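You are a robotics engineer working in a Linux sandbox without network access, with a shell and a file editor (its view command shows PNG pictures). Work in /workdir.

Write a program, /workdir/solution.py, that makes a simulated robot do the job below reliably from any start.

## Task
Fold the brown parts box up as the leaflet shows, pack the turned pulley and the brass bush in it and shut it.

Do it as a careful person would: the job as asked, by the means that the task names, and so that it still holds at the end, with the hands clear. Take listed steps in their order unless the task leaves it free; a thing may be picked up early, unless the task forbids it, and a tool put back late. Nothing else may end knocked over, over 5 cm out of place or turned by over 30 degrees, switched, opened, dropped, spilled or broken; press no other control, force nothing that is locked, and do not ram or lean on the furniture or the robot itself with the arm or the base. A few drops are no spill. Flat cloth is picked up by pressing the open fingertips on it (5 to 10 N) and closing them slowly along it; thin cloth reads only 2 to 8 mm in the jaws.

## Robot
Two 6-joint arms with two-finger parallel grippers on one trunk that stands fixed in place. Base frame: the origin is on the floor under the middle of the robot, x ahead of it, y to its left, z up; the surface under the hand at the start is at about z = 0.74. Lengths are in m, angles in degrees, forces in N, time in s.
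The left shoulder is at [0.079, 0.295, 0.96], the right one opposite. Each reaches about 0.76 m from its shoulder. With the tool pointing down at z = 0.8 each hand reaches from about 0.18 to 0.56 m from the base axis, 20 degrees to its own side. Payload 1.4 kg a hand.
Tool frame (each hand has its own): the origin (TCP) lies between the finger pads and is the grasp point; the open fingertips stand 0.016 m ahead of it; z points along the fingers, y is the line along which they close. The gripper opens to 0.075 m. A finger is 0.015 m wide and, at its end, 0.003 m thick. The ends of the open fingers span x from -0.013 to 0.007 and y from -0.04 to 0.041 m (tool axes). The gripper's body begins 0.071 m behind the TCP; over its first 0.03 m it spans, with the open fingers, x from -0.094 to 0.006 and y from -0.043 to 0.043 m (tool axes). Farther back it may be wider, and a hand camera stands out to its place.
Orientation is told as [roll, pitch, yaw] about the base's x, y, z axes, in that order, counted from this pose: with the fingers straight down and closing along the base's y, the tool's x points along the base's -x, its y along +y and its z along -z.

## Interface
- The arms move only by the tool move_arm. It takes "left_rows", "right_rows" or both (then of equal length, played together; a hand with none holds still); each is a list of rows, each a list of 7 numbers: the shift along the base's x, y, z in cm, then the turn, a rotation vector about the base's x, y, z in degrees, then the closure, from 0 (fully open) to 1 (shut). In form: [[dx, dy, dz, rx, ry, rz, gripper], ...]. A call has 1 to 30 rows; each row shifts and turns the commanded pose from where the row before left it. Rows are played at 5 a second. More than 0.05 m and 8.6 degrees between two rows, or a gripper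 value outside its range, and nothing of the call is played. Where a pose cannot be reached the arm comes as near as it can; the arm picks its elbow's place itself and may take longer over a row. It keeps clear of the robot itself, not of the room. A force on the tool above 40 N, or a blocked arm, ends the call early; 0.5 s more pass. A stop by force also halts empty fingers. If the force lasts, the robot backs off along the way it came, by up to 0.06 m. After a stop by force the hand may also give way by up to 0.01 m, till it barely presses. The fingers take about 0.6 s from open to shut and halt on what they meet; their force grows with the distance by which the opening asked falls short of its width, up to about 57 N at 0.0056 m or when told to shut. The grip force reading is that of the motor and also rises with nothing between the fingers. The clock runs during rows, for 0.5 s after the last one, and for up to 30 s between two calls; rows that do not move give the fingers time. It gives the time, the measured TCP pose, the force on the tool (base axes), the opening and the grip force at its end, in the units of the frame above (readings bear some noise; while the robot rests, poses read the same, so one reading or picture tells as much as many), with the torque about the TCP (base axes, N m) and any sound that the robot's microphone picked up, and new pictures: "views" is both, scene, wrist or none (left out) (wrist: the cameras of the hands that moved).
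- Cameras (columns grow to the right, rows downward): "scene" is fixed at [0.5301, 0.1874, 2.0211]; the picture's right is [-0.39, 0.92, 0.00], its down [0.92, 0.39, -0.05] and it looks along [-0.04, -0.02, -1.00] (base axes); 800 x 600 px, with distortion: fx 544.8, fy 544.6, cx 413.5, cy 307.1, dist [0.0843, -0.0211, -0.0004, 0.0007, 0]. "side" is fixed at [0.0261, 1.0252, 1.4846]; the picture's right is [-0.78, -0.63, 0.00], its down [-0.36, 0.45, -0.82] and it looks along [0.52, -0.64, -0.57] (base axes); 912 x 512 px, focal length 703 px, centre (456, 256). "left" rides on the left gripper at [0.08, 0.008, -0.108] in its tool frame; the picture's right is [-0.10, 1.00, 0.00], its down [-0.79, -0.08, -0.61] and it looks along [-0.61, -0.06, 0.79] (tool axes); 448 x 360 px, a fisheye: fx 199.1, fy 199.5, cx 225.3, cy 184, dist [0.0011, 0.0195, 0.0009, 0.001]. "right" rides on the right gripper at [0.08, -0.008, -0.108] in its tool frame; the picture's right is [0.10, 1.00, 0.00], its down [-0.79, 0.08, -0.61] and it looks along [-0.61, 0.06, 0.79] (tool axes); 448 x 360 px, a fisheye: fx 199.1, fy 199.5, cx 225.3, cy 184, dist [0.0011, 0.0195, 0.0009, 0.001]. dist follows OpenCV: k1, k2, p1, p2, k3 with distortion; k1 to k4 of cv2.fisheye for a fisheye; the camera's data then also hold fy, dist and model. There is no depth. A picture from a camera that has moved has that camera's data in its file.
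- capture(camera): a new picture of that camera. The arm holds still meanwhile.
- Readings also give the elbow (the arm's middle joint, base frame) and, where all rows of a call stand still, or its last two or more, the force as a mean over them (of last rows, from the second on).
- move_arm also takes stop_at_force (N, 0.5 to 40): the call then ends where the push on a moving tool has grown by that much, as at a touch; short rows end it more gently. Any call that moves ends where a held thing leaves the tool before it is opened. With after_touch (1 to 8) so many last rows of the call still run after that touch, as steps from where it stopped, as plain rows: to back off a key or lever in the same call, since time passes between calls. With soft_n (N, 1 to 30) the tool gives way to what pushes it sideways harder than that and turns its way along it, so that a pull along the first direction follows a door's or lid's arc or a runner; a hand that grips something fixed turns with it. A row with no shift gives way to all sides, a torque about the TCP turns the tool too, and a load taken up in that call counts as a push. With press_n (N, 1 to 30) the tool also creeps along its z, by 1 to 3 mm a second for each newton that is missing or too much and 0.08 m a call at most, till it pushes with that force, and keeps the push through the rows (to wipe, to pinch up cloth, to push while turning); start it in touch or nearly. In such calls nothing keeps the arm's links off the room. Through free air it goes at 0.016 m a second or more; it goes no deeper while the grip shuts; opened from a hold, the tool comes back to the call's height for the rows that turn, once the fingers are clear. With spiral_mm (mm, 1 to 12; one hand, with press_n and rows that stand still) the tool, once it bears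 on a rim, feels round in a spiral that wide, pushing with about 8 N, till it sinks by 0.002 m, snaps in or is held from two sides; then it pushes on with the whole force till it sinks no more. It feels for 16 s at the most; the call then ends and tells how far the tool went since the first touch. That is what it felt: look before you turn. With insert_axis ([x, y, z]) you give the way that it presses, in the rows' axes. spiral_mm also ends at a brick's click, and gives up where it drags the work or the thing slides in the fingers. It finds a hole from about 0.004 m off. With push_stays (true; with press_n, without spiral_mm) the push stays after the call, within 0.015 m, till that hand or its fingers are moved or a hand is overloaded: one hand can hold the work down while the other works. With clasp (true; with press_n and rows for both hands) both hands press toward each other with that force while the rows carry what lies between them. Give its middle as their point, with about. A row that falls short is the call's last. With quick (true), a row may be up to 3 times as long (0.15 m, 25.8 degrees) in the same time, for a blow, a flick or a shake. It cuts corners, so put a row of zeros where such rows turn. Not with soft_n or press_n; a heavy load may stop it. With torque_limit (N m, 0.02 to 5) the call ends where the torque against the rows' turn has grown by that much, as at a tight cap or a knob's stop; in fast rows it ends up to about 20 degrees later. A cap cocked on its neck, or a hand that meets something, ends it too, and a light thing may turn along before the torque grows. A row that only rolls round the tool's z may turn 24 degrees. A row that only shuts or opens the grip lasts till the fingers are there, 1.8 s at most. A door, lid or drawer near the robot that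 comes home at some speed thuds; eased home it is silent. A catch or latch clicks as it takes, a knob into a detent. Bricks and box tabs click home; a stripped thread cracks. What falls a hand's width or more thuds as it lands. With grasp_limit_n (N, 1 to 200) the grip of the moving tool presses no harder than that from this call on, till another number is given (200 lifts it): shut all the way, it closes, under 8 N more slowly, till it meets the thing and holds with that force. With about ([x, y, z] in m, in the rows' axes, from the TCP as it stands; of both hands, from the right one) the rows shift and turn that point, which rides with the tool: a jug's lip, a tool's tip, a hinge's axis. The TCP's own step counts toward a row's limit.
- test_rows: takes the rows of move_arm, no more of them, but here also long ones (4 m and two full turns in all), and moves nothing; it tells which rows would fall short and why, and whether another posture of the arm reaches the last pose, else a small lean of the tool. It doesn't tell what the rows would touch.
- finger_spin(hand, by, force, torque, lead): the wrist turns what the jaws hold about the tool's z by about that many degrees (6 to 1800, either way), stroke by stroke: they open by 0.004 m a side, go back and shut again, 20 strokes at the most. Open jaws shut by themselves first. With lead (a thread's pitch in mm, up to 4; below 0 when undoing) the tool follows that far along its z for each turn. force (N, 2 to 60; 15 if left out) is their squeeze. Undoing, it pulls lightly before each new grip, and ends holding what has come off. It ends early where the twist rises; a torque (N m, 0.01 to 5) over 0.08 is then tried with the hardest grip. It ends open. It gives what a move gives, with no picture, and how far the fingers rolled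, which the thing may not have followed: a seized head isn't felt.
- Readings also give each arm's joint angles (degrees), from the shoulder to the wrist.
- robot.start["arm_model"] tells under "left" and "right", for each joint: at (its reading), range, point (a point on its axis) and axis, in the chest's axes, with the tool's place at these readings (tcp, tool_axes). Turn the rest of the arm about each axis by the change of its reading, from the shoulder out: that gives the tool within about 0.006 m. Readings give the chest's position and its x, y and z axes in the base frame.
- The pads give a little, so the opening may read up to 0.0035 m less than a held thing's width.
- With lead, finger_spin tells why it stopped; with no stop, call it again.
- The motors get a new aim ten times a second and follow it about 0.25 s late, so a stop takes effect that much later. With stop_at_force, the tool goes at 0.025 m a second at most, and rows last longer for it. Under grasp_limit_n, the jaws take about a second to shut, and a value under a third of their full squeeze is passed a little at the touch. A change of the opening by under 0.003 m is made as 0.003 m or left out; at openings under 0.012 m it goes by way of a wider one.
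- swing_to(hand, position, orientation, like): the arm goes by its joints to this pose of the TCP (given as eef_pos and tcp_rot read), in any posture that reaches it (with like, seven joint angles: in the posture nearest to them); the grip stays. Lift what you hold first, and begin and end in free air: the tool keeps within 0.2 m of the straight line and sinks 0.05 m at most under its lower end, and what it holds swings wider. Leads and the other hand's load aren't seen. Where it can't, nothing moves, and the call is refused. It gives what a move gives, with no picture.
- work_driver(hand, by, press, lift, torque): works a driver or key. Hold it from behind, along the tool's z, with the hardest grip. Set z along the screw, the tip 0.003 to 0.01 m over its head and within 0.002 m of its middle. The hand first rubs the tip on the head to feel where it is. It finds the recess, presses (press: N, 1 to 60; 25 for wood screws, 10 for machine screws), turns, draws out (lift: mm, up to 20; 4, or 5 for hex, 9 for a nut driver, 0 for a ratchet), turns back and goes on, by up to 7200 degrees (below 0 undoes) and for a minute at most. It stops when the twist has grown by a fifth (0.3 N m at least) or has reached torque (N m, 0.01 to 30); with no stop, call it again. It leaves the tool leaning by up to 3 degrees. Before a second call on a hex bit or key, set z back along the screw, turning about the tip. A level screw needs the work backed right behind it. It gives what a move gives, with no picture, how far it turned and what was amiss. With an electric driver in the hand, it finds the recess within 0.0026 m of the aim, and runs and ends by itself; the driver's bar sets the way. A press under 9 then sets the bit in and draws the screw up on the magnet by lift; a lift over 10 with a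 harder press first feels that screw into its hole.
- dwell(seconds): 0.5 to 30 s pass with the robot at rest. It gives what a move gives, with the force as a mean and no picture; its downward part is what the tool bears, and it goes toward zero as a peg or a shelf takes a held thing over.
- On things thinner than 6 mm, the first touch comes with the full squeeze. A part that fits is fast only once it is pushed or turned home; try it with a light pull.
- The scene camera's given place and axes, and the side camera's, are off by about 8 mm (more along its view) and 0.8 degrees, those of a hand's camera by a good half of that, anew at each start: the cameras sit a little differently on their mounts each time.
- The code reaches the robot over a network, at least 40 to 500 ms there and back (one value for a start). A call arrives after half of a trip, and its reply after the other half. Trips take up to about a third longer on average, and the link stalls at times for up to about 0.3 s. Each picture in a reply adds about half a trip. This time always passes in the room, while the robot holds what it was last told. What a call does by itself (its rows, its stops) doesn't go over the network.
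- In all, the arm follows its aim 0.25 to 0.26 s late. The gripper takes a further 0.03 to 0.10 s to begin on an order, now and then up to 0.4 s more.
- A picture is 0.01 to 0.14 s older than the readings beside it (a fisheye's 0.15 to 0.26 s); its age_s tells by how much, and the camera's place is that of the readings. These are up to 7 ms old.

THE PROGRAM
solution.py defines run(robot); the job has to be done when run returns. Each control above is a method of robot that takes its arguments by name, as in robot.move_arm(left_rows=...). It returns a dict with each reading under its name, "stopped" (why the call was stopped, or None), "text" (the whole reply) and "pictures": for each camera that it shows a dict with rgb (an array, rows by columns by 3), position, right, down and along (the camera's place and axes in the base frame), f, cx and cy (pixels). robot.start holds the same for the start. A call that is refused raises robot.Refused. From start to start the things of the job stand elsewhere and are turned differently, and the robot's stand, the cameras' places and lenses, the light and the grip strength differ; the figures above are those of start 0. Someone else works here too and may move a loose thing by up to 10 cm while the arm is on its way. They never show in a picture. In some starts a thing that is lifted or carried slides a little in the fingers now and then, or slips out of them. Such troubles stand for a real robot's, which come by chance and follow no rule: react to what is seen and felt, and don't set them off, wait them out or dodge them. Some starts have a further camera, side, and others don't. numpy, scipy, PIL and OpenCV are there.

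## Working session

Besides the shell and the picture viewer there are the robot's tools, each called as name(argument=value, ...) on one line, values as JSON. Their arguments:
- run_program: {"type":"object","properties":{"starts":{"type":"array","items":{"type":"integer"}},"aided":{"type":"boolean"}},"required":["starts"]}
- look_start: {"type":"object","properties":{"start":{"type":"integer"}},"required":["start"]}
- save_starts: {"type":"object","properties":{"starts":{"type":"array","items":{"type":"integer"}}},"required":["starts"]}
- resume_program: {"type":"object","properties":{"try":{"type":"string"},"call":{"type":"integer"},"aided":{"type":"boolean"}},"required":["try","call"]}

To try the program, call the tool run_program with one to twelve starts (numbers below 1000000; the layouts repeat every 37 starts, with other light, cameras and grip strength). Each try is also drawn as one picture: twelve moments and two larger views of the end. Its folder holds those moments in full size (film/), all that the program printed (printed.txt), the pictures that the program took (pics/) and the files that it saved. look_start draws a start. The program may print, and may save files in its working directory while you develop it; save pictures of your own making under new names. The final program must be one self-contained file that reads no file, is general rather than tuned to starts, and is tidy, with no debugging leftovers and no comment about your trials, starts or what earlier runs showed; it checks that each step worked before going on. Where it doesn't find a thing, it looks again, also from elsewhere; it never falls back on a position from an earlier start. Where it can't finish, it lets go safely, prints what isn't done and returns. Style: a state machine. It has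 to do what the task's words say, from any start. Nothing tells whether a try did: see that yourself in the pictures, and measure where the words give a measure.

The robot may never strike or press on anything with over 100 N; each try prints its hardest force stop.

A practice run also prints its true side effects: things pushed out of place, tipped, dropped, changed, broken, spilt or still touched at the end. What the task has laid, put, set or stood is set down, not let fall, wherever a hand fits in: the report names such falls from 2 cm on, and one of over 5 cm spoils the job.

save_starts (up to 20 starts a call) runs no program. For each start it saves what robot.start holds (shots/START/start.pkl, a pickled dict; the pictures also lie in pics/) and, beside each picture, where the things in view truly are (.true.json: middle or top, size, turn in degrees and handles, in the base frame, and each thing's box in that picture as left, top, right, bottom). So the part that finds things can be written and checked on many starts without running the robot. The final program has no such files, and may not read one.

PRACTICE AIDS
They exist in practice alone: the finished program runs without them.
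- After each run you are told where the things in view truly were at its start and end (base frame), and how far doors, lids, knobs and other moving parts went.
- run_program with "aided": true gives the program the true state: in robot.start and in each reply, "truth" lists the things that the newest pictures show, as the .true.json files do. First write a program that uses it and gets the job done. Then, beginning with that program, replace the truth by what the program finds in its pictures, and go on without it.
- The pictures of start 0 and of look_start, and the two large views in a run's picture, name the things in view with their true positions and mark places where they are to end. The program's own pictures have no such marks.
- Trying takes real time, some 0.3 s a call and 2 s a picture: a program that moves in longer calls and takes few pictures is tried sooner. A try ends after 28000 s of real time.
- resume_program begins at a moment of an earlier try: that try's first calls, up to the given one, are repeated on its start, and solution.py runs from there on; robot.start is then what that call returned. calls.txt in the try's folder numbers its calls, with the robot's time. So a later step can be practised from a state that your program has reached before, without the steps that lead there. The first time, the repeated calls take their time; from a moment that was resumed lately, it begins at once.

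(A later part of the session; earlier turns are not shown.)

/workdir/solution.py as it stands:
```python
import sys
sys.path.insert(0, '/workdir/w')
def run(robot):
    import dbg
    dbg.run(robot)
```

```bash
cd /workdir && w/oo
```

```text
== runs/070_start10

266 ===== front_wall
270 go l [-15.0 20.0 3.0] miss [-0.6 5.7 -3.6] op 0.0 F [0.6 0.1 19.6] > [353.0 -61.0 -2.1] ls88 rs89 lfe82 rfe83 lbe84 rbe85 wt42 iw1
273 go r [0.0 -186.5 12.0] miss [-2.6 1.4 -1.4] op 0.0 F [0.3 0.3 1.3] > 
275 go r [0.0 -132.0 10.0] miss [-1.2 -3.8 3.4] op 0.0 F [0.4 -0.8 0.4] > fw2 wt55 iw3
277 go r [0.0 -127.0 23.0] miss [0.0 0.2 -1.4] op 0.0 F [1.0 -1.1 -1.3] > fw7 wt56
279 go r [0.0 -122.0 35.0] miss [0.6 0.2 -2.2] op 0.0 F [0.3 -2.8 -3.4] > fw18 wt55
281 go r [0.0 -116.0 44.0] miss [1.7 0.3 0.3] op 0.0 F [-0.6 -3.1 -3.3] > fw27
284 go r [0.0 -146.5 15.0] miss [0.8 3.3 2.0] op 0.0 F [-1.7 0.6 1.3] > fw12 wt43 iw1
286 go r [0.0 -136.5 2.0] miss [-1.3 0.7 0.7] op 0.0 F [0.2 -0.1 0.6] > 
288 go r [0.0 -121.5 2.0] miss [-2.2 -0.2 0.0] op 0.0 F [1.9 -1.7 -1.1] > fw14 wt48
290 go r [0.0 -109.5 1.0] miss [-3.0 -1.0 1.2] op 0.0 F [0.8 -6.3 0.5] > fw16 wt53 iw3
292 go r [0.0 -107.1 9.1] miss [-2.5 -1.4 -1.1] op 0.0 F [1.2 -6.3 -0.6] > fw22 wt48 iw2
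294 go r [0.0 -103.7 16.7] miss [-2.6 -1.0 -1.3] op 0.0 F [0.8 -6.5 -1.0] > fw29 wt44
296 go r [0.0 -99.1 23.7] miss [-2.6 -0.8 -0.9] op 0.0 F [-0.1 -6.3 -0.2] > rs88 rbe84 fw38 wt43
298 go r [0.0 -93.7 30.1] miss [-2.7 0.3 -0.0] op 0.0 F [-0.3 -6.3 1.0] > ls86 lfe83 rfe84 fw48
300 go r [0.0 -88.0 35.2] miss [-1.6 2.3 1.3] op 0.0 F [-1.8 -3.6 0.0] > rs86 lfe85 rfe86 rbe83 fw58
302 go r [0.0 -83.4 38.4] miss [-1.8 1.7 0.3] op 0.0 F [-0.4 -4.1 -1.3] > ls85 fw62
304 go r [0.0 -78.4 40.9] miss [-1.8 2.0 0.8] op 0.0 F [0.0 -4.1 -3.3] > lfe86 rfe87 fw70
306 go r [0.0 -73.2 42.8] miss [-1.9 2.5 0.7] op 0.0 F [-0.6 -3.9 -1.5] > lfe88 rfe88 fw78
308 go r [0.0 -67.7 44.0] miss [-1.9 4.9 0.6] op 0.0 F [1.1 -3.4 -2.2] > lfe89 rfe89 fw88
311 go r [0.0 -78.4 40.9] miss [-1.6 2.8 1.4] op 0.0 F [0.5 -1.3 0.0] > lfe87 rfe87 fw72
313 go r [0.0 -87.4 35.6] miss [-2.2 3.0 1.8] op 0.0 F [-0.2 -0.8 0.3] > lfe85 rfe86 fw60
315 go r [0.0 -105.0 18.7] miss [-3.1 3.2 0.4] op 0.0 F [-0.2 -0.0 1.3] > lfe83 rfe84 fw50
317 go r [0.0 -151.5 45.0] miss [2.1 1.8 0.1] op 0.0 F [-0.1 0.2 -1.4] > [352.0 -60.0 -2.1] 
320 locate v2 r OK m102 c0.02 [357.4 -56.3 -1.1] mv [0.7 2.9 0.4] err [5.4 3.7 1.0] | fw48 wt41 iw9 | T fw50 wt43
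321 ===== roll
324 go l [-25.0 100.0 3.0] miss [-2.0 5.0 -2.9] op 0.0 F [0.4 1.2 19.7] > 
327 go r [10.0 -159.0 53.7] miss [-2.4 -1.7 -0.8] op 54.9 F [-0.3 -0.3 1.2] > 
329 go r [10.0 -129.8 73.3] miss [0.2 8.9 2.9] op 54.9 F [1.2 0.1 -1.7] > fw51
331 go r [10.0 -105.7 78.6] miss [0.1 8.9 1.8] op 54.9 F [0.7 -1.7 -1.9] > ls83 rs85 lfe85 rfe86 fw65 wt45
333 go r [10.0 -84.7 76.1] miss [0.1 7.3 1.5] op 54.9 F [-1.9 -1.4 1.0] > lfe86 rfe87 fw72 wt54
335 go r [10.0 -69.2 68.7] miss [-0.1 4.6 -0.0] op 54.9 F [-0.9 -1.3 2.6] > fw76 wt66 iw5
337 go r [10.0 -57.7 59.3] miss [-0.2 2.0 -0.1] op 54.9 F [-0.7 0.3 3.1] > lfe90 rfe88 fw80 wt75 iw7
339 go r [10.0 -45.6 51.7] miss [0.1 -2.1 3.6] op 43.7 F [-2.2 -2.5 7.6] > ls85 lfe100 rfe96 fw86 wt76 iw10
341 go r [10.0 -44.6 42.4] miss [-0.0 0.7 7.8] op 43.4 F [-1.7 -1.5 5.0] > ls88 rs88 lfe105 rfe102 fw91 wt81
343 go r [10.0 -45.2 35.3] miss [0.3 0.8 11.0] op 43.1 F [-1.4 -3.0 11.0] > ls89 rs89 lfe102 rfe100 wt83 iw15
345 go r [10.0 -48.0 30.1] miss [0.6 -0.8 8.1] op 35.6 F [-2.3 -1.4 8.3] > ls91 rs91 lfe92 rfe92 wt98 iw24
347 go r [10.0 -50.8 27.6] miss [0.7 -0.4 8.3] op 26.9 F [-2.3 0.6 6.9] > lfe91 rfe91 iw40
349 go r [10.0 -53.5 26.1] miss [0.5 -1.0 7.6] op 20.4 F [-1.5 1.9 5.6] > lfe90 rfe90 iw56
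351 go r [10.0 -55.8 25.2] miss [0.6 -0.2 9.1] op 17.6 F [-1.4 0.4 5.5] > fw90 iw62
353 go r [10.0 -45.5 9.0] miss [3.3 1.2 7.1] op 36.4 F [-2.0 -2.7 3.2] > fw89 wt96 iw52
355 go r [10.0 -48.5 9.0] miss [2.8 -0.7 5.4] op 30.2 F [1.8 1.3 2.2] > iw59
357 go r [10.0 -50.5 9.0] miss [2.6 -0.5 5.1] op 25.2 F [1.7 1.6 2.2] > iw64
359 go r [10.0 -52.5 9.0] miss [2.7 0.6 5.2] op 23.8 F [0.6 0.6 2.1] > wt93 iw69
361 go r [10.0 -54.5 9.0] miss [3.3 1.3 7.7] op 19.9 F [0.5 0.7 3.1] > tilt1 wt83 iw83 bw1
363 go r [10.0 -56.5 9.0] miss [2.6 1.8 6.4] op 16.5 F [0.2 -1.4 2.4] > wt76 iw95
365 go r [10.0 -58.0 9.0] miss [2.7 0.0 5.8] op 8.7 F [1.9 1.5 0.7] > fw90 wt69 iw111 bw-0
367 go r [10.0 -58.0 9.0] miss [2.7 -0.0 5.8] op 8.7 F [2.3 1.0 0.9] > 
370 go r [10.0 -51.5 9.0] miss [3.3 0.3 3.9] op 23.8 F [-1.1 -1.8 1.7] > fw89 wt72 iw92
372 go r [10.0 -51.5 22.0] miss [3.4 1.1 -1.9] op 23.8 F [0.9 0.9 -1.7] > tilt3 bw3
374 go r [10.0 -58.0 22.0] miss [3.0 2.8 -1.8] op 14.0 F [1.3 1.7 -0.5] > tilt3 iw101
376 go r [10.0 -58.0 22.0] miss [3.2 2.0 -3.8] op 14.0 F [1.2 1.1 0.6] > tilt2 bw2
378 go r [10.0 -58.0 20.0] miss [2.7 1.1 -6.1] op 14.0 F [-0.9 1.0 10.2] > iw102 bw-0
380 go r [10.0 -58.0 18.0] miss [2.7 0.8 -4.6] op 14.0 F [-0.2 1.7 14.1] > 
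382 go r [10.0 -58.0 16.0] miss [2.7 0.8 -5.8] op 14.3 F [-0.3 0.3 16.2] > 
384 go r [10.0 -58.0 10.2] miss [2.8 1.2 -0.2] op 14.0 F [-0.3 -0.2 3.6] > 
386 go r [10.0 -51.5 10.2] miss [1.1 0.3 1.2] op 24.1 F [-2.1 -0.7 0.7] > iw93
388 go r [10.0 -51.5 90.0] miss [3.4 0.6 -1.2] op 23.8 F [-0.5 -0.1 -0.4] > ls88 rs90 lfe86 rfe87 fw52 wt54 iw62
393 locate v4 r FAIL m42 c0.02 [356.2 -57.0 -1.3] mv [0.0 0.0 0.0] err [3.2 3.0 0.5] | fw90 wt82 iw98 | T fw51 wt54 iw62
395 locate v5 r OK m85 c0.02 [356.1 -82.6 -1.4] mv [-0.1 -25.6 -0.1] err [3.1 -22.6 0.4] | fw83 wt82 iw98 | T fw51 wt54 iw62
395 SETBACK the tabs have not clicked home @ enter:1576 roll:1756 > setback 
396 END setbacks {} real 112 s cpu 11 s

10:31
```

```bash
cd /workdir && for r in 039 040 041 042; do echo "=== $r"; sed -n '5,30p' runs/${r}_start10/solution.py | cut -c1-330; grep -v "^ *box moved" runs/${r}_start10/out.txt | sed -E "s/'(lbe|lfe|ls|rbe|rfe|rlw|rs|llw)': -?[0-9]+,? ?//g; s/felt \[[^]]*\]//; s/box \[[^]]*\]//; s/ +/ /g" | cut -c1-130 | tail -22; done
```

```text
=== 039
    g=load('037_start10/roll',robot); h='right'; a=g.arm[h]
    def at(z,w,lean=0,F=(0,0,0)): return wp(g,(10,-63.5+w/2,z),head(g,h,0,lean,90),1-w/75.2,4,F)
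    g.go(h,[at(28,28,3),at(20,33,2),at(9,36,0)],rest=1); g.show(h); g.ang(); g.cap('right')
    for w in (30,26,22,18,14,8,0):
        g.go(h,[at(9,max(w,10))[:2]+(1-w/75.2,)],rest=3); g.show(h,str(w)); g.ang(); print('left',g.arm['left'].force,'grip',g.last['right_finger_force'])
    g.took(g.r.dwell(seconds=3)); g.show(h); g.ang(); g.save('pinch')
    g.go(h,[at(9,30)],rest=1); g.ang(); g.go(h,[at(90,30)]); g.ang()
22 r t 556.0 tip [ 13.3 -51.2 12.2] err [3.3 1.3 3.2] F [1.8 0.3 7.4] op 23.0
 -1.0 0 {'fw': 89, 'iw': 75, 'wt': 89}
left [-0.1 1.4 2.8] grip 11.6
 >> 557.8 ['stopped in row 4 (right hand): the held thing left the tool; the commanded pose is now the measured one']
STOP stopped in row 4 (right hand): the held thing left the tool; the commanded pose is now the measured one
18 r t 557.8 tip [ 11.8 -56. 12.6] err [-1.1 0.2 -0.7] F [1. 0. 2.] op 9.0
 -2.0 0 {'fw': 90, 'iw': 110, 'wt': 70}
left [-0.7 0.3 0.7] grip 12.7
14 r t 559.2 tip [ 10.4 -57.1 9.6] err [ 0.4 -0.6 0.6] F [ 0.2 -0.3 0.9] op 14.0
 -2.0 0 {'fw': 90, 'iw': 109, 'wt': 70}
left [ 0.4 -0.5 1.1] grip 0.1
8 r t 560.7 tip [ 10.8 -57.6 9.4] err [0.8 0.9 0.4] F [2.1 2. 0.1] op 8.7
 -2.0 0 {'fw': 90, 'iw': 110, 'wt': 70}
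left [-0.5 -0.6 0.7] grip 26.0
0 r t 566.9 tip [ 10.6 -58.2 9.3] err [0.6 0.3 0.3] F [1. 1.4 0. ] op 8.7
 -2.0 0 {'fw': 90, 'iw': 110, 'wt': 70}
left [-0.6 -0.2 -0.7] grip 25.2
 r t 570.6 tip [ 10.3 -58.5 9.2] err [0.3 0. 0.2] F [1.3 1.5 0.1] op 8.7
 -2.0 0 {'fw': 90, 'iw': 110, 'wt': 70}
SAVED pinch 570.6
 -2.0 0 {'fw': 90, 'iw': 109, 'wt': 70}
 -2.0 0 {'fw': 90, 'iw': 109, 'wt': 70}
=== 040
    g=load('039_start10/pinch',robot); h='right'; a=g.arm[h]
    l=g.arm['left']; l.aim=l.q.copy(); l.cmd=l.chain(l.q)[:2]; l.push[:]=0; l.load=np.zeros(3)
    R=head(g,h,0); g.go(h,[wp(g,(10,-58,9),R,.6)],rest=1); up(g,h); home(g,'left'); reset(g,'left'); reset(g,'right'); tru(g)
    g.go('left',[(None,None,None)],rest=2); g.show('left')
    R=head(g,h,90); g.go(h,turn_to(g,h,(0,-57,80),R,.3))
    for F in (0,5,10,15,20,26):
        g.go(h,[wp(g,(0,-56,61),R,.3,5,(0,0,-F))],rest=2); g.show(h,str(F)); g.ang()
    g.took(g.r.dwell(seconds=5)); g.ang(); up(g,h); g.ang(); g.save('front')
    g.go(h,[wp(g,(-30,0,150),head(g,h,70,0),0)],rest=3); g.cap('right')
reset left [-1.8 1.5 0. ] 578.0
reset right [ 0. 0.5 -0.2] 578.9
 l t 580.1 tip [-69.7 340.9 161.3] err [ 0.5 -0.6 -0.3] F [ 0.1 -0.5 -0.5] op 0.0
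0 r t 586.3 tip [ 0.2 -58.9 63. ] err [ 0.2 -2.9 2. ] F [ 1.5 -1.5 2. ] op 52.9
 -2.0 0 {'fw': 90, 'iw': 109, 'wt': 70}
5 r t 587.8 tip [ -0.3 -58.7 62.1] err [-0.3 -2.7 1.1] F [ 0.3 -0.5 9.2] op 52.6
 -2.0 0 {'fw': 90, 'iw': 109, 'wt': 70}
10 r t 589.3 tip [ -0.6 -58.6 61.7] err [-0.6 -2.6 0.7] F [-0.6 -1.1 14.9] op 52.6
 -2.0 0 {'fw': 90, 'iw': 109, 'wt': 70}
15 r t 590.7 tip [ -0.8 -58.7 61.4] err [-0.8 -2.7 0.4] F [-0.9 -1. 19.3] op 52.6
 -2.0 0 {'fw': 90, 'iw': 109, 'wt': 70}
20 r t 592.2 tip [ -1. -58.8 61. ] err [-1. -2.8 -0. ] F [-0.4 -1.1 23.9] op 52.6
 -2.0 0 {'fw': 90, 'iw': 108, 'wt': 70}
26 r t 593.7 tip [ -2.5 -59.8 58.4] err [-2.5 -3.8 -2.6] F [-0.3 -3.3 28.2] op 52.6
 -2.0 0 {'fw': 90, 'iw': 108, 'wt': 70}
 -2.0 0 {'fw': 90, 'iw': 108, 'wt': 70}
 -2.0 0 {'fw': 90, 'iw': 108, 'wt': 70}
SAVED front 601.8
=== 041
def run(robot):
    g=load('040_start10/front',robot); h='right'; a=g.arm[h]; a.point=TIP
    R=head(g,h,0); g.go(h,turn_to(g,h,(10,-57,80),R,.6)); g.go(h,[wp(g,(10,-57,9),R,.6,10)],rest=1); g.show(h); ang(g)
    g.go(h,[wp(g,(10,-58,9),R,1)],rest=3); g.show(h); ang(g,'full')
    g.go(h,[wp(g,(10,-58,9),R,1,5,(0,0,-15))],rest=3); g.show(h); ang(g,'down')
    g.go(h,[wp(g,(10,-58,9),R,.75)],rest=1); ang(g,'open')
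    for lean in (4,8):
        R=head(g,h,0,lean,-90); g.go(h,[wp(g,(10,-58,9),R,.7)],rest=1); g.go(h,[wp(g,(10,-58,9),R,1)],rest=3); g.show(h); ang(g,'lean %d'%lean)
        g.go(h,[wp(g,(10,-58,9),R,.7)],rest=1); ang(g,'open')
    R=head(g,h,0); g.go(h,[wp(g,(10,-58,9),R,.6)]); up(g,h); g.ang()
 r t 608.6 tip [ 9.3 -56.5 9.5] err [-0.7 0.5 0.5] F [0.1 0.2 0.8] op 29.7
 {'fw': 89.8, 'wt': 69.8, .6, .6, 'iw': 108.2} 29.7
 r t 610.1 tip [ 10. -56.7 9.5] err [0. 1.3 0.5] F [0.8 1.3 2.4] op 8.4
full {'fw': 90.0, 'wt': 69.9, .6, .6, 'iw': 110.3} 8.4
 r t 612.1 tip [ 9.8 -57. 8.7] err [-0.2 1. -0.3] F [ 0.3 1.2 15.8] op 8.4
down {'fw': 90.0, 'wt': 69.9, .6, .6, 'iw': 110.2} 8.4
 >> 613.1 ['stopped in row 2 (right hand): the force on the tool passed its limit at 40 N (the readings are from after the stop); 
STOP stopped in row 2 (right hand): the force on the tool passed its limit at 40 N (the readings are from after the stop); the com
=== 042
def run(robot):
    g=load('040_start10/front',robot); h='right'; a=g.arm[h]; a.point=TIP
    R=head(g,h,0); g.go(h,turn_to(g,h,(10,-57,80),R,.6)); g.go(h,[wp(g,(10,-57,22),R,.6,10)],rest=1); g.show(h); ang(g)
    g.go(h,[wp(g,(10,-58,22),R,1)],rest=3,grasp_limit_n=10); g.show(h); ang(g,'light')
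    for z,F in ((22,5),(20,10),(18,14),(16,18),(14,22)):
        g.go(h,[wp(g,(10,-58,z),R,1,5,(0,0,-F))],rest=2); g.show(h); ang(g,'down')
        if g.toB(a.tip()[0])[2]<11: break
    g.go(h,[wp(g,g.toB(a.tip()[0]),R,1)],rest=1); ang(g,'unload')
    g.go(h,[wp(g,g.toB(a.tip()[0]),R,.7)],rest=1,grasp_limit_n=200); ang(g,'open')
    up(g,h); g.ang(); g.save('seated')
 r t 608.2 tip [ 9.4 -56.5 22. ] err [-0.6 0.5 -0. ] F [0.2 0.3 0.8] op 29.7
 {'fw': 89.8, 'wt': 69.8, 'iw': 108.2} 29.7 0.0
 r t 609.7 tip [ 9. -57.2 20.5] err [-1. 0.8 -1.5] F [0.1 0.9 0.6] op 11.8
light {'fw': 89.8, 'wt': 69.8, 'iw': 108.2} 11.8 0.0
 r t 611.1 tip [ 9.1 -57.3 20.3] err [-0.9 0.7 -1.7] F [0.8 0.4 4.8] op 9.8
down {'fw': 89.9, 'wt': 69.3, 'iw': 109.6} 9.8 12.3
 r t 612.6 tip [ 8.8 -57.5 18.9] err [-1.2 0.5 -1.1] F [-1.6 0.1 11.7] op 9.2
down {'fw': 89.7, 'wt': 78.1, 'iw': 102.2} 9.2 9.7
 >> 613.9 ['heard: click, click']
 r t 613.9 tip [ 9. -57.6 15.1] err [-1. 0.4 -2.9] F [-1.1 0.9 14.7] op 9.5
down {'fw': 89.7, 'wt': 80.3, 'iw': 100.0} 9.5 11.3
 r t 615.1 tip [ 9.4 -57.8 1.7] err [ -0.6 0.2 -14.3] F [ 0.1 1.3 14.7] op 9.0
down {'fw': 89.7, 'wt': 81.9, 'iw': 98.5} 9.0 8.7
unload {'fw': 89.7, 'wt': 81.9, 'iw': 98.5} 9.0 8.7
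open {'fw': 89.6, 'wt': 81.4, 'iw': 97.8} 22.1 0.1
 -3.0 0 {'fw': 90, 'iw': 98, 'wt': 81}
SAVED seated 619.7
```

```bash
cd /workdir && ls runs | tail -8 && wc -l src/*.py
```

```text
063_start10
064_start10
065_start10
066_start10
067_start10
068_start10
069_start10
070_start10
  205 src/a_base.py
  209 src/b_arm.py
  201 src/c_view.py
  166 src/d_track.py
  143 src/e_rig.py
  167 src/f_poses.py
  173 src/g_plan.py
  277 src/h_hands.py
  344 src/j_job.py
 1885 total
```

```bash
cd /workdir && cat src/a_base.py src/b_arm.py
```

```text
"""Fold the brown parts box, pack the pulley and the bush in it and shut it.

Lengths are in mm, angles in degrees and forces in N. "World" is the robot's base frame with z counted from the
table top. The box frame lies in the middle of the box's bottom: X across it, Y toward the lid, Z up.
"""
from collections import Counter, namedtuple
from copy import copy
from itertools import product

import cv2
import numpy as np
from scipy import ndimage
from scipy.spatial import cKDTree

HANDS = ('left', 'right')
TABLE_TOP = np.array([0, 0, 740.])
X, Y, Z = np.eye(3)


class Setback(Exception):
    """A step did not work out and may be tried again."""


class Dropped(Setback):
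    """A part left the fingers."""


# ---------------------------------------------------------------- geometry

def vec(x, y, z=0.):
    return np.array([x, y, z], float)


def sin(degrees):
    return np.sin(np.radians(degrees))


def cos(degrees):
    return np.cos(np.radians(degrees))


def atan2(y, x):
    return np.degrees(np.arctan2(y, x))


def wrap(degrees):
    return (degrees + 180) % 360 - 180


def norm(v):
    return np.sqrt(np.sum(np.square(v), -1))


def dot(a, b):
    return np.sum(a * b, -1)


def cross(a, b):
    return a[..., [1, 2, 0]] * b[..., [2, 0, 1]] - a[..., [2, 0, 1]] * b[..., [1, 2, 0]]


def rotation(turn):
    """The matrix of a rotation vector."""
    return cv2.Rodrigues(np.radians(turn))[0]


def turn_of(R):
    """The rotation vector of a matrix."""
    w = vec(R[2, 1] - R[1, 2], R[0, 2] - R[2, 0], R[1, 0] - R[0, 1]) / 2
    size = norm(w)
    if size < 1e-3:
        return np.degrees(w if np.trace(R) > 0 else cv2.Rodrigues(R)[0].ravel())
    return w / size * atan2(size, (np.trace(R) - 1) / 2)


def about_z(yaw):
    c, s = cos(yaw), sin(yaw)
    return np.stack([c, -s, 0 * c, s, c, 0 * c, 0 * c, 0 * c, 0 * c + 1], -1).reshape(np.shape(yaw) + (3, 3))


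def nearest_rotation(M):
    u, _, v = np.linalg.svd(np.array(M, float))
    return u @ v


def placed(places, points):
    """Where points (n, 3) of the box frame are when the box is at places (..., 3), each x, y and yaw."""
    places = np.asarray(places)
    return points @ about_z(places[..., 2]).swapaxes(-1, -2) + (places * (1, 1, 0))[..., None, :]


def distance(places, goal):
    """How far places are from a goal, with a degree counted as 2.5 mm."""
    offset = places - goal
    return np.hypot(norm(offset[..., :2]), 2.5 * wrap(offset[..., 2]))


def way_between(start, end, count):
    return start + np.linspace(0, 1, count)[:, None] * vec(*(end - start)[:2], wrap(end[2] - start[2]))


def grid(*axes):
    return np.stack(np.meshgrid(*axes, indexing='ij'), -1).reshape(-1, len(axes)).astype(float)


def span(half, step):
    return np.arange(-half, half + step / 2, step)


def other(hand):
    return HANDS[hand == 'left']


# ---------------------------------------------------------------- the box

CARD = 3.
Panel = namedtuple('Panel', 'parent hinge out outline')


def die_cut():
    """The panels of the flat blank: parent, middle of the hinge, direction away from it and outline."""
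    def whole(half):
        return half + [(-x, y) for x, y in half[::-1]]

    panels = {
        'bottom': (None, (0, 0), (0, 1), whole([(91.5, -61.5), (91.5, 61.5)])),
        'front wall': ('bottom', (0, -61.5), (0, -1), whole([(93, -61.5), (93, -119.6)])),
        'wall top': ('front wall', (0, -119.6), (0, -1), whole([(89, -119.6), (89, -126.4)])),
        'inner wall': ('wall top', (0, -126.4), (0, -1), whole([
            (88.7, -126.4), (86, -183.6), (68, -183.6), (66, -187), (35, -187), (33, -183.6)])),
        'back wall': ('bottom', (0, 61.5), (0, 1), whole([(93, 61.5), (93, 119.6)])),
        'lid': ('back wall', (0, 119.6), (0, 1), whole([(87, 119.6), (87, 232.5)])),
        'flap': ('lid', (0, 232.5), (0, 1), whole([(82, 232.5), (70.5, 282.5)]))}
    ear = np.array([(94.7, 58.3), (147.7, 58.3), (147.7, 99.5), (137.6, 118.5), (94.7, 118.5)])
    side = np.array([(91.5, -58.3), (149.7, -58.3), (149.7, 58.3), (91.5, 58.3)])
    wing = np.array([(87, 125.2), (97.4, 128.1), (108.8, 135.7), (121, 151.3), (131.1, 169.4), (136.8, 183.5),
                     (136.8, 207), (87, 226.2)])
    for name, sx in zip(HANDS, (-1, 1)):
        panels[name + ' side'] = 'bottom', (91.5 * sx, 0), (sx, 0), side * (sx, 1)
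        panels[name + ' wing'] = 'lid', (87 * sx, 191), (sx, 0), wing * (sx, 1)
        for end, sy in ('front', -1), ('back', 1):
            panels[f'{name} {end} ear'] = name + ' side', (121 * sx, 58.3 * sy), (0, sy), ear * (sx, sy)
    return {name: Panel(parent, vec(*hinge, CARD / 2), vec(*out), np.array(outline, float))
            for name, (parent, hinge, out, outline) in panels.items()}


PANELS = die_cut()
NAMES = list(PANELS)
BLANK_CORNER = np.array([-200, -240])
BLANK_MIDDLE = vec(0, 45)


def draw_blank():
    """A map of the flat blank with 1 mm cells that holds each panel's number, or -1."""
    cells = np.full((580, 400), -1, np.int32)
    for number, panel in enumerate(PANELS.values()):
        cv2.fillPoly(cells, [np.rint(panel.outline - BLANK_CORNER).astype(np.int32)], number)
    return cells


BLANK = draw_blank()
BLANK_DEPTH = ndimage.distance_transform_edt(ndimage.binary_closing(BLANK >= 0, iterations=2))


def on_blank(cells, points):
    """What a map of the flat blank holds at these points."""
    column, row = np.moveaxis(np.rint(points[..., :2] - BLANK_CORNER).astype(int), -1, 0)
    return cells[np.clip(row, 0, len(cells) - 1), np.clip(column, 0, cells.shape[1] - 1)]


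def panel_frame(name, angles):
    """The rotation and shift that take a panel from the flat blank to its folded place."""
    R, shift = np.eye(3), np.zeros(3)
    while name != 'bottom':
        panel = PANELS[name]
        if angles.get(name):
            fold = rotation(cross(panel.out, Z) * angles[name])
            R, shift = fold @ R, fold @ (shift - panel.hinge) + panel.hinge
        name = panel.parent
    return R, shift


def folded(name, points, angles):
    """Where points of a panel, given on the flat blank, are with the hinges at these angles."""
    R, shift = panel_frame(name, angles)
    return np.asarray(points, float) @ R.T + shift


def card_points(angles, step=20):
    """Points spread over the whole card."""
    flat = grid(np.linspace(-146, 146, 300 // step + 1), np.linspace(-182, 280, 470 // step + 1), [CARD / 2])
    owner = on_blank(BLANK, flat)
    return np.vstack([folded(name, flat[owner == number], angles) for number, name in enumerate(NAMES)])


def corners(angles):
    return np.vstack([folded(name, np.c_[panel.outline, np.full(len(panel.outline), CARD / 2)], angles)
                      for name, panel in PANELS.items()])


def springs_back_to(held):
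    """The angle at which a crease stays after it was held at a larger one."""
    return max(0., .65 * (held - 11.4))


# ---------------------------------------------------------------- the arms

DOWN = np.diag([-1., 1, -1])
FULL_OPENING = 75.2
TIP = vec(-2, 0, 16)
NO_FORCE = np.zeros(3)

# A waypoint: the tool's `point` goes to `at` in steps of `step` and exerts `force` there.
Pose = namedtuple('Pose', 'at turn opening force step point', defaults=(None, NO_FORCE, 30, TIP))
Step = namedtuple('Step', 'joints opening force point')

# Balls (x, y, z, radius) round the hand's outermost parts in the tool frame, then the radii of wrist and forearm.
HAND_BALLS = np.array([
    (-2, 0, 8, 6), (-37, 10, -43, 5), (-37, -10, -43, 5), (6, 66, -72, 6), (6, -66, -72, 6), (-87, 56, -66, 10),
    (-87, -56, -66, 10), (-48, 43, -90, 7), (-48, -43, -90, 7), (-45, 0, -155, 32), (93, 0, -126, 9),
    (37, 0, -123, 6), (-45, 0, -175, 34), (-97, 0, -112, 6)], float)
RADII = np.r_[HAND_BALLS[:, 3], 35, 50, 25, 25, 25]
TRUNK_FRONT, TRUNK_TOP = 158, 149


def pointing(heading, lean=0, toward=X, tilt=0):
    """Fingers down, the camera behind them as seen along `heading`; then they are swung by `lean` toward a
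    direction and by `tilt` toward the heading."""
    ahead = vec(cos(heading), sin(heading))
    return rotation(cross(ahead, Z) * tilt) @ rotation(cross(toward, Z) * lean) @ about_z(heading) @ DOWN


def pad_point(turn, toward, opening):
    """The lowest corner of the pad of the finger that lies in that direction, in the tool frame."""
    return TIP + vec(5 * np.clip(-turn[2, 0] / .1, 0, 1), np.sign(turn[:, 1] @ toward) * opening / 2)


def in_world(place, pose):
    R = about_z(place[2])
    return pose._replace(at=R @ pose.at + vec(*place[:2]), turn=R @ pose.turn, force=R @ pose.force)


def stated_camera(picture):
    axes = nearest_rotation([picture[axis] for axis in ('right', 'down', 'along')]).T
    return np.array(picture['position']) * 1e3 - TABLE_TOP, axes


class Arm:
    """One arm: its kinematics with calibrated errors, and what it was last told."""

    # Joint offsets 6, sag 3, backlash 6, camera turn 3 and shift 3, mount tilt 2 and shift 3, link lengths 2.
    ERROR_SPREAD = np.r_[1, 1, 1, 2, 2, 2, .1, .15, .6, [.1] * 6, [.45] * 3, 2, 2, 4, .6, .6, 2, 2, 2, 1.5, 1.5]
    USUAL_ERRORS = np.r_[[0] * 6, .03, 0, .4, -.15, -.05, -.03, -.06, -.1, -.08, [0] * 13]
    STIFFNESS = np.radians([80e3, 80e3, 80e3, 10e3, 10e3, 10e3])
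    FRICTION_LAG = np.array([.35, 1.2, .8, .75, .75, .62])
    DROOP = np.array([.1, .15, .1, 0, 0, .1])
    JOINTS = [0, 1, 3, 4, 5, 6]
    SHOULDER, UPPER_ARM, FOREARM, WRIST, WRIST_IN_TOOL = 20, 264, 252, 74, vec(-44, 0, -167)

    def __init__(self, hand, start):
        model = start['arm_model'][hand]
        chest = np.array(start['chest position']) * 1e3 - TABLE_TOP
        self.hand = hand
        self.zero = np.array(model['at'])[self.JOINTS]
        self.low, self.high = np.array(model['range'])[self.JOINTS].T
        self.points = np.array(model['point'])[self.JOINTS] * 1e3 + chest
        self.axes = np.array(model['axis'])[self.JOINTS]
        self.axes /= norm(self.axes)[:, None]
        self.tcp = np.array(model['tcp']) * 1e3 + chest, nearest_rotation(np.transpose(model['tool_axes']))
        self.root = vec(*self.points[0, :2], self.points[1, 2])
        self.zero_angles = self.unfold(*self.tcp)[0]
        self.signs = np.sign([self.unfold(*self.chain(self.zero + nudge)[:2])[0] @ nudge - self.zero_angles @ nudge
                              for nudge in np.eye(6)])
        self.errors = self.USUAL_ERRORS.copy()
        self.joints, self.backlash = self.zero.copy(), np.zeros(6)
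        self.read(start)
        self.aim = Step(self.joints, FULL_OPENING, NO_FORCE, TIP)
        self.forget_command()
        (eye, axes), (position, R) = stated_camera(start['pictures'][hand]), self.reading
        self.mount = R.T @ (eye - position), R.T @ axes

    def chain(self, joints):
        """Nominal TCP position and orientation, with the joints' axes and points."""
        R, shift, axes, points = np.eye(3), np.zeros(3), np.empty((6, 3)), np.empty((6, 3))
        for i in range(6):
            axes[i], points[i] = R @ self.axes[i], R @ self.points[i] + shift
            R = R @ rotation(self.axes[i] * (joints[i] - self.zero[i]))
            shift = points[i] - R @ self.points[i]
        return R @ self.tcp[0] + shift, R @ self.tcp[1], axes, points

    def true(self, joints, backlash=0, errors=None):
        """The same with the calibrated errors."""
        errors = self.errors if errors is None else errors
        _, R, axes, points = self.chain(joints)
        centres = np.array([points[1:3].mean(0), points[2:4].mean(0), points[4], points[5] + 20 * R[:, 2]])
        weights = np.array([11.8, 9.8, 4.4, 10.8])
        bend = errors[:6] + errors[9:15] * backlash
        for i in 1, 2, 3:
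            bend[i] += errors[5 + i] * axes[i] @ cross(Z, weights[i - 1:] @ (centres[i - 1:] - points[i])) / 1e3
        tcp, R, axes, points = self.chain(joints + bend)
        tcp = tcp + errors[26:] / (self.UPPER_ARM, self.FOREARM) @ np.diff(points[1:4], axis=0)
        tilt = rotation(vec(*errors[21:23]))
        return tilt @ (tcp - points[0]) + points[0] + errors[23:26], tilt @ R, axes, points

    def camera(self, joints, backlash, errors=None):
        errors = self.errors if errors is None else errors
        tcp, R = self.true(joints, backlash, errors)[:2]
        return tcp + R @ (self.mount[0] + errors[18:21]), R @ self.mount[1] @ rotation(errors[15:18])

    def solve(self, tcp, R, joints, model, rounds=40):
        """Joint angles near the given ones for a TCP pose, and by how much they miss it."""
        for _ in range(rounds):
            now, R_now, axes, points = model(joints)
            miss = np.r_[tcp - now, 200 * np.radians(turn_of(R @ R_now.T))]
            if norm(miss) < .03:
                break
            J = np.hstack([cross(axes, now - points), 200 * axes]).T
            change = np.degrees(J.T @ np.linalg.solve(J @ J.T + 20 * np.eye(6), miss))
            joints = np.clip(joints + change * min(1, 23 / abs(change).max()), self.low + 1.2, self.high - 1.2)
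        return joints, norm(miss)

    def unfold(self, tcp, R):
        """Closed-form posture for TCP poses (..., 3): its angles, the balls round the arm and the reach to spare."""
        along = R[..., 2]
        wrist = tcp + R @ self.WRIST_IN_TOOL
        azimuth = atan2(wrist[..., 1] - self.root[1], wrist[..., 0] - self.root[0])
        outward, sideways = about_z(azimuth)[..., 0], about_z(azimuth)[..., 1]
        pitch = atan2(dot(along, outward), -along[..., 2])
        forward = outward * cos(pitch)[..., None] + Z * sin(pitch)[..., None]
        link = cross(forward, -sideways)
        knuckle, shoulder = wrist - self.WRIST * link, self.root + self.SHOULDER * outward
        line = knuckle - shoulder
        a, b, c = self.UPPER_ARM, self.FOREARM, np.clip(norm(line), 30, self.UPPER_ARM + self.FOREARM - .1)
        slope = atan2(line[..., 2], dot(line, outward))
        upper = slope + np.degrees(np.arccos((a * a + c * c - b * b) / (2 * a * c)))
        lower = slope - np.degrees(np.arccos((b * b + c * c - a * a) / (2 * b * c)))
        angles = np.stack([azimuth, upper, upper - lower, lower - pitch,
                           atan2(dot(along, sideways), dot(along, link)),
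                           atan2(dot(R[..., 1], forward), -dot(R[..., 0], forward))], -1)
        forearm = b * (outward * cos(lower)[..., None] + Z * sin(lower)[..., None])
        arm = [knuckle + 70 * link + 68 * forward, knuckle + 8 * link + 4 * forward,
               *(knuckle - part * forearm for part in (.15, .3, .5))]
        hand = tcp[..., None, :] + HAND_BALLS[:, :3] @ R.swapaxes(-1, -2)
        return angles, np.concatenate([hand, np.stack(arm, -2)], -2), a + b - norm(line)

    def posture(self, tcp, R):
        """Joint angles for TCP poses, the balls round the arm, and how many mm it is from its limits and the trunk."""
        angles, balls, spare = self.unfold(tcp, R)
        joints = self.zero + self.signs * (angles - self.zero_angles) - self.errors[:6]
        slack = np.minimum(joints - self.low, self.high - joints).min(-1)
        trunk = np.hypot(np.maximum(balls[..., 0] - TRUNK_FRONT, 0), np.maximum(balls[..., 2] - TRUNK_TOP, 0))
        trunk += np.minimum(np.maximum(balls[..., 0] - TRUNK_FRONT, balls[..., 2] - TRUNK_TOP), 0)
        return joints, balls, np.minimum(np.minimum(spare, 3 * (slack - 2)), (trunk - RADII).min(-1) - 6)

    def joints_for(self, pose, near=None):
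        tcp = pose.at - pose.turn @ pose.point
        near = np.clip(self.posture(tcp, pose.turn)[0], self.low, self.high) if near is None else near
        joints, miss = self.solve(tcp, pose.turn, near, self.true)
        if miss > 6:
            raise Setback(f'the {self.hand} hand cannot reach {np.rint(pose.at)}')
        return joints

    def read(self, reply):
        roll, pitch, yaw = reply[self.hand + '_tcp_rot']
        self.reading = (np.array(reply[self.hand + '_eef_pos']) * 1e3 - TABLE_TOP,
                        rotation(Z * yaw) @ rotation(Y * pitch) @ rotation(X * roll) @ DOWN)
        joints = np.array(reply[self.hand + '_joint angles'])[self.JOINTS]
        finer = self.solve(*self.reading, joints, self.chain, 5)[0]
        joints = finer if abs(finer - joints).max() < 1.2 else joints
        self.backlash = np.clip(self.backlash + (joints - self.joints) / .25, -1, 1)
        self.joints, self.opening = joints, reply[self.hand + '_opening'] * 1e3

    def forget_command(self):
        """The robot counts the next rows from where the arm is."""
        self.command, self.heading_on = self.reading, np.zeros(6)

    def measured(self, point=TIP):
        tcp, R = self.true(self.joints, self.backlash)[:2]
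        return Pose(tcp + R @ point, R, self.opening, point=point)

    def aimed(self, point=TIP):
        tcp, R = self.true(self.aim.joints)[:2]
        return Pose(tcp + R @ point, R, self.aim.opening, point=point)

    def steps(self, poses, last=None):
        """Straight moves through world poses, cut into steps of one row each."""
        last, steps = last or self.aim, []
        for pose in poses:
            tcp, R = self.true(last.joints)[:2]
            at, turn, force, opening = tcp + R @ pose.point, turn_of(pose.turn @ R.T), last.force, pose.opening
            count = np.ceil(max(norm(pose.at - at) / pose.step, norm(turn) / 7.5, norm(pose.force - force) / 4, 1) - .01)
            for part in np.arange(1, count + 1) / count:
                between = pose._replace(at=at + (pose.at - at) * part, turn=rotation(turn * part) @ R)
                last = Step(self.joints_for(between, last.joints), last.opening if opening is None else opening,
                            force + (pose.force - force) * part, pose.point)
                steps.append(last)
        return steps

    def row(self, step):
        """The shift (cm) and turn for a step; the command leads it by what friction and the force take."""
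        self.heading_on = np.clip(self.heading_on + (step.joints - self.aim.joints) / .1, -1, 1)
        self.aim = step
        tcp, R, axes, points = self.chain(step.joints)
        torque = cross(axes, tcp + R @ step.point - points) @ step.force
        lead = self.heading_on * self.FRICTION_LAG - self.DROOP + torque / self.STIFFNESS
        before, self.command = self.command, self.chain(step.joints + lead)[:2]
        return np.r_[(self.command[0] - before[0]) / 10, turn_of(self.command[1] @ before[1].T)]


def gap_between(balls, other_balls):
    """The least distance between two arms."""
    return (norm(balls[..., :, None, :] - other_balls[..., None, :, :]) - RADII[:, None] - RADII).min((-1, -2))
```

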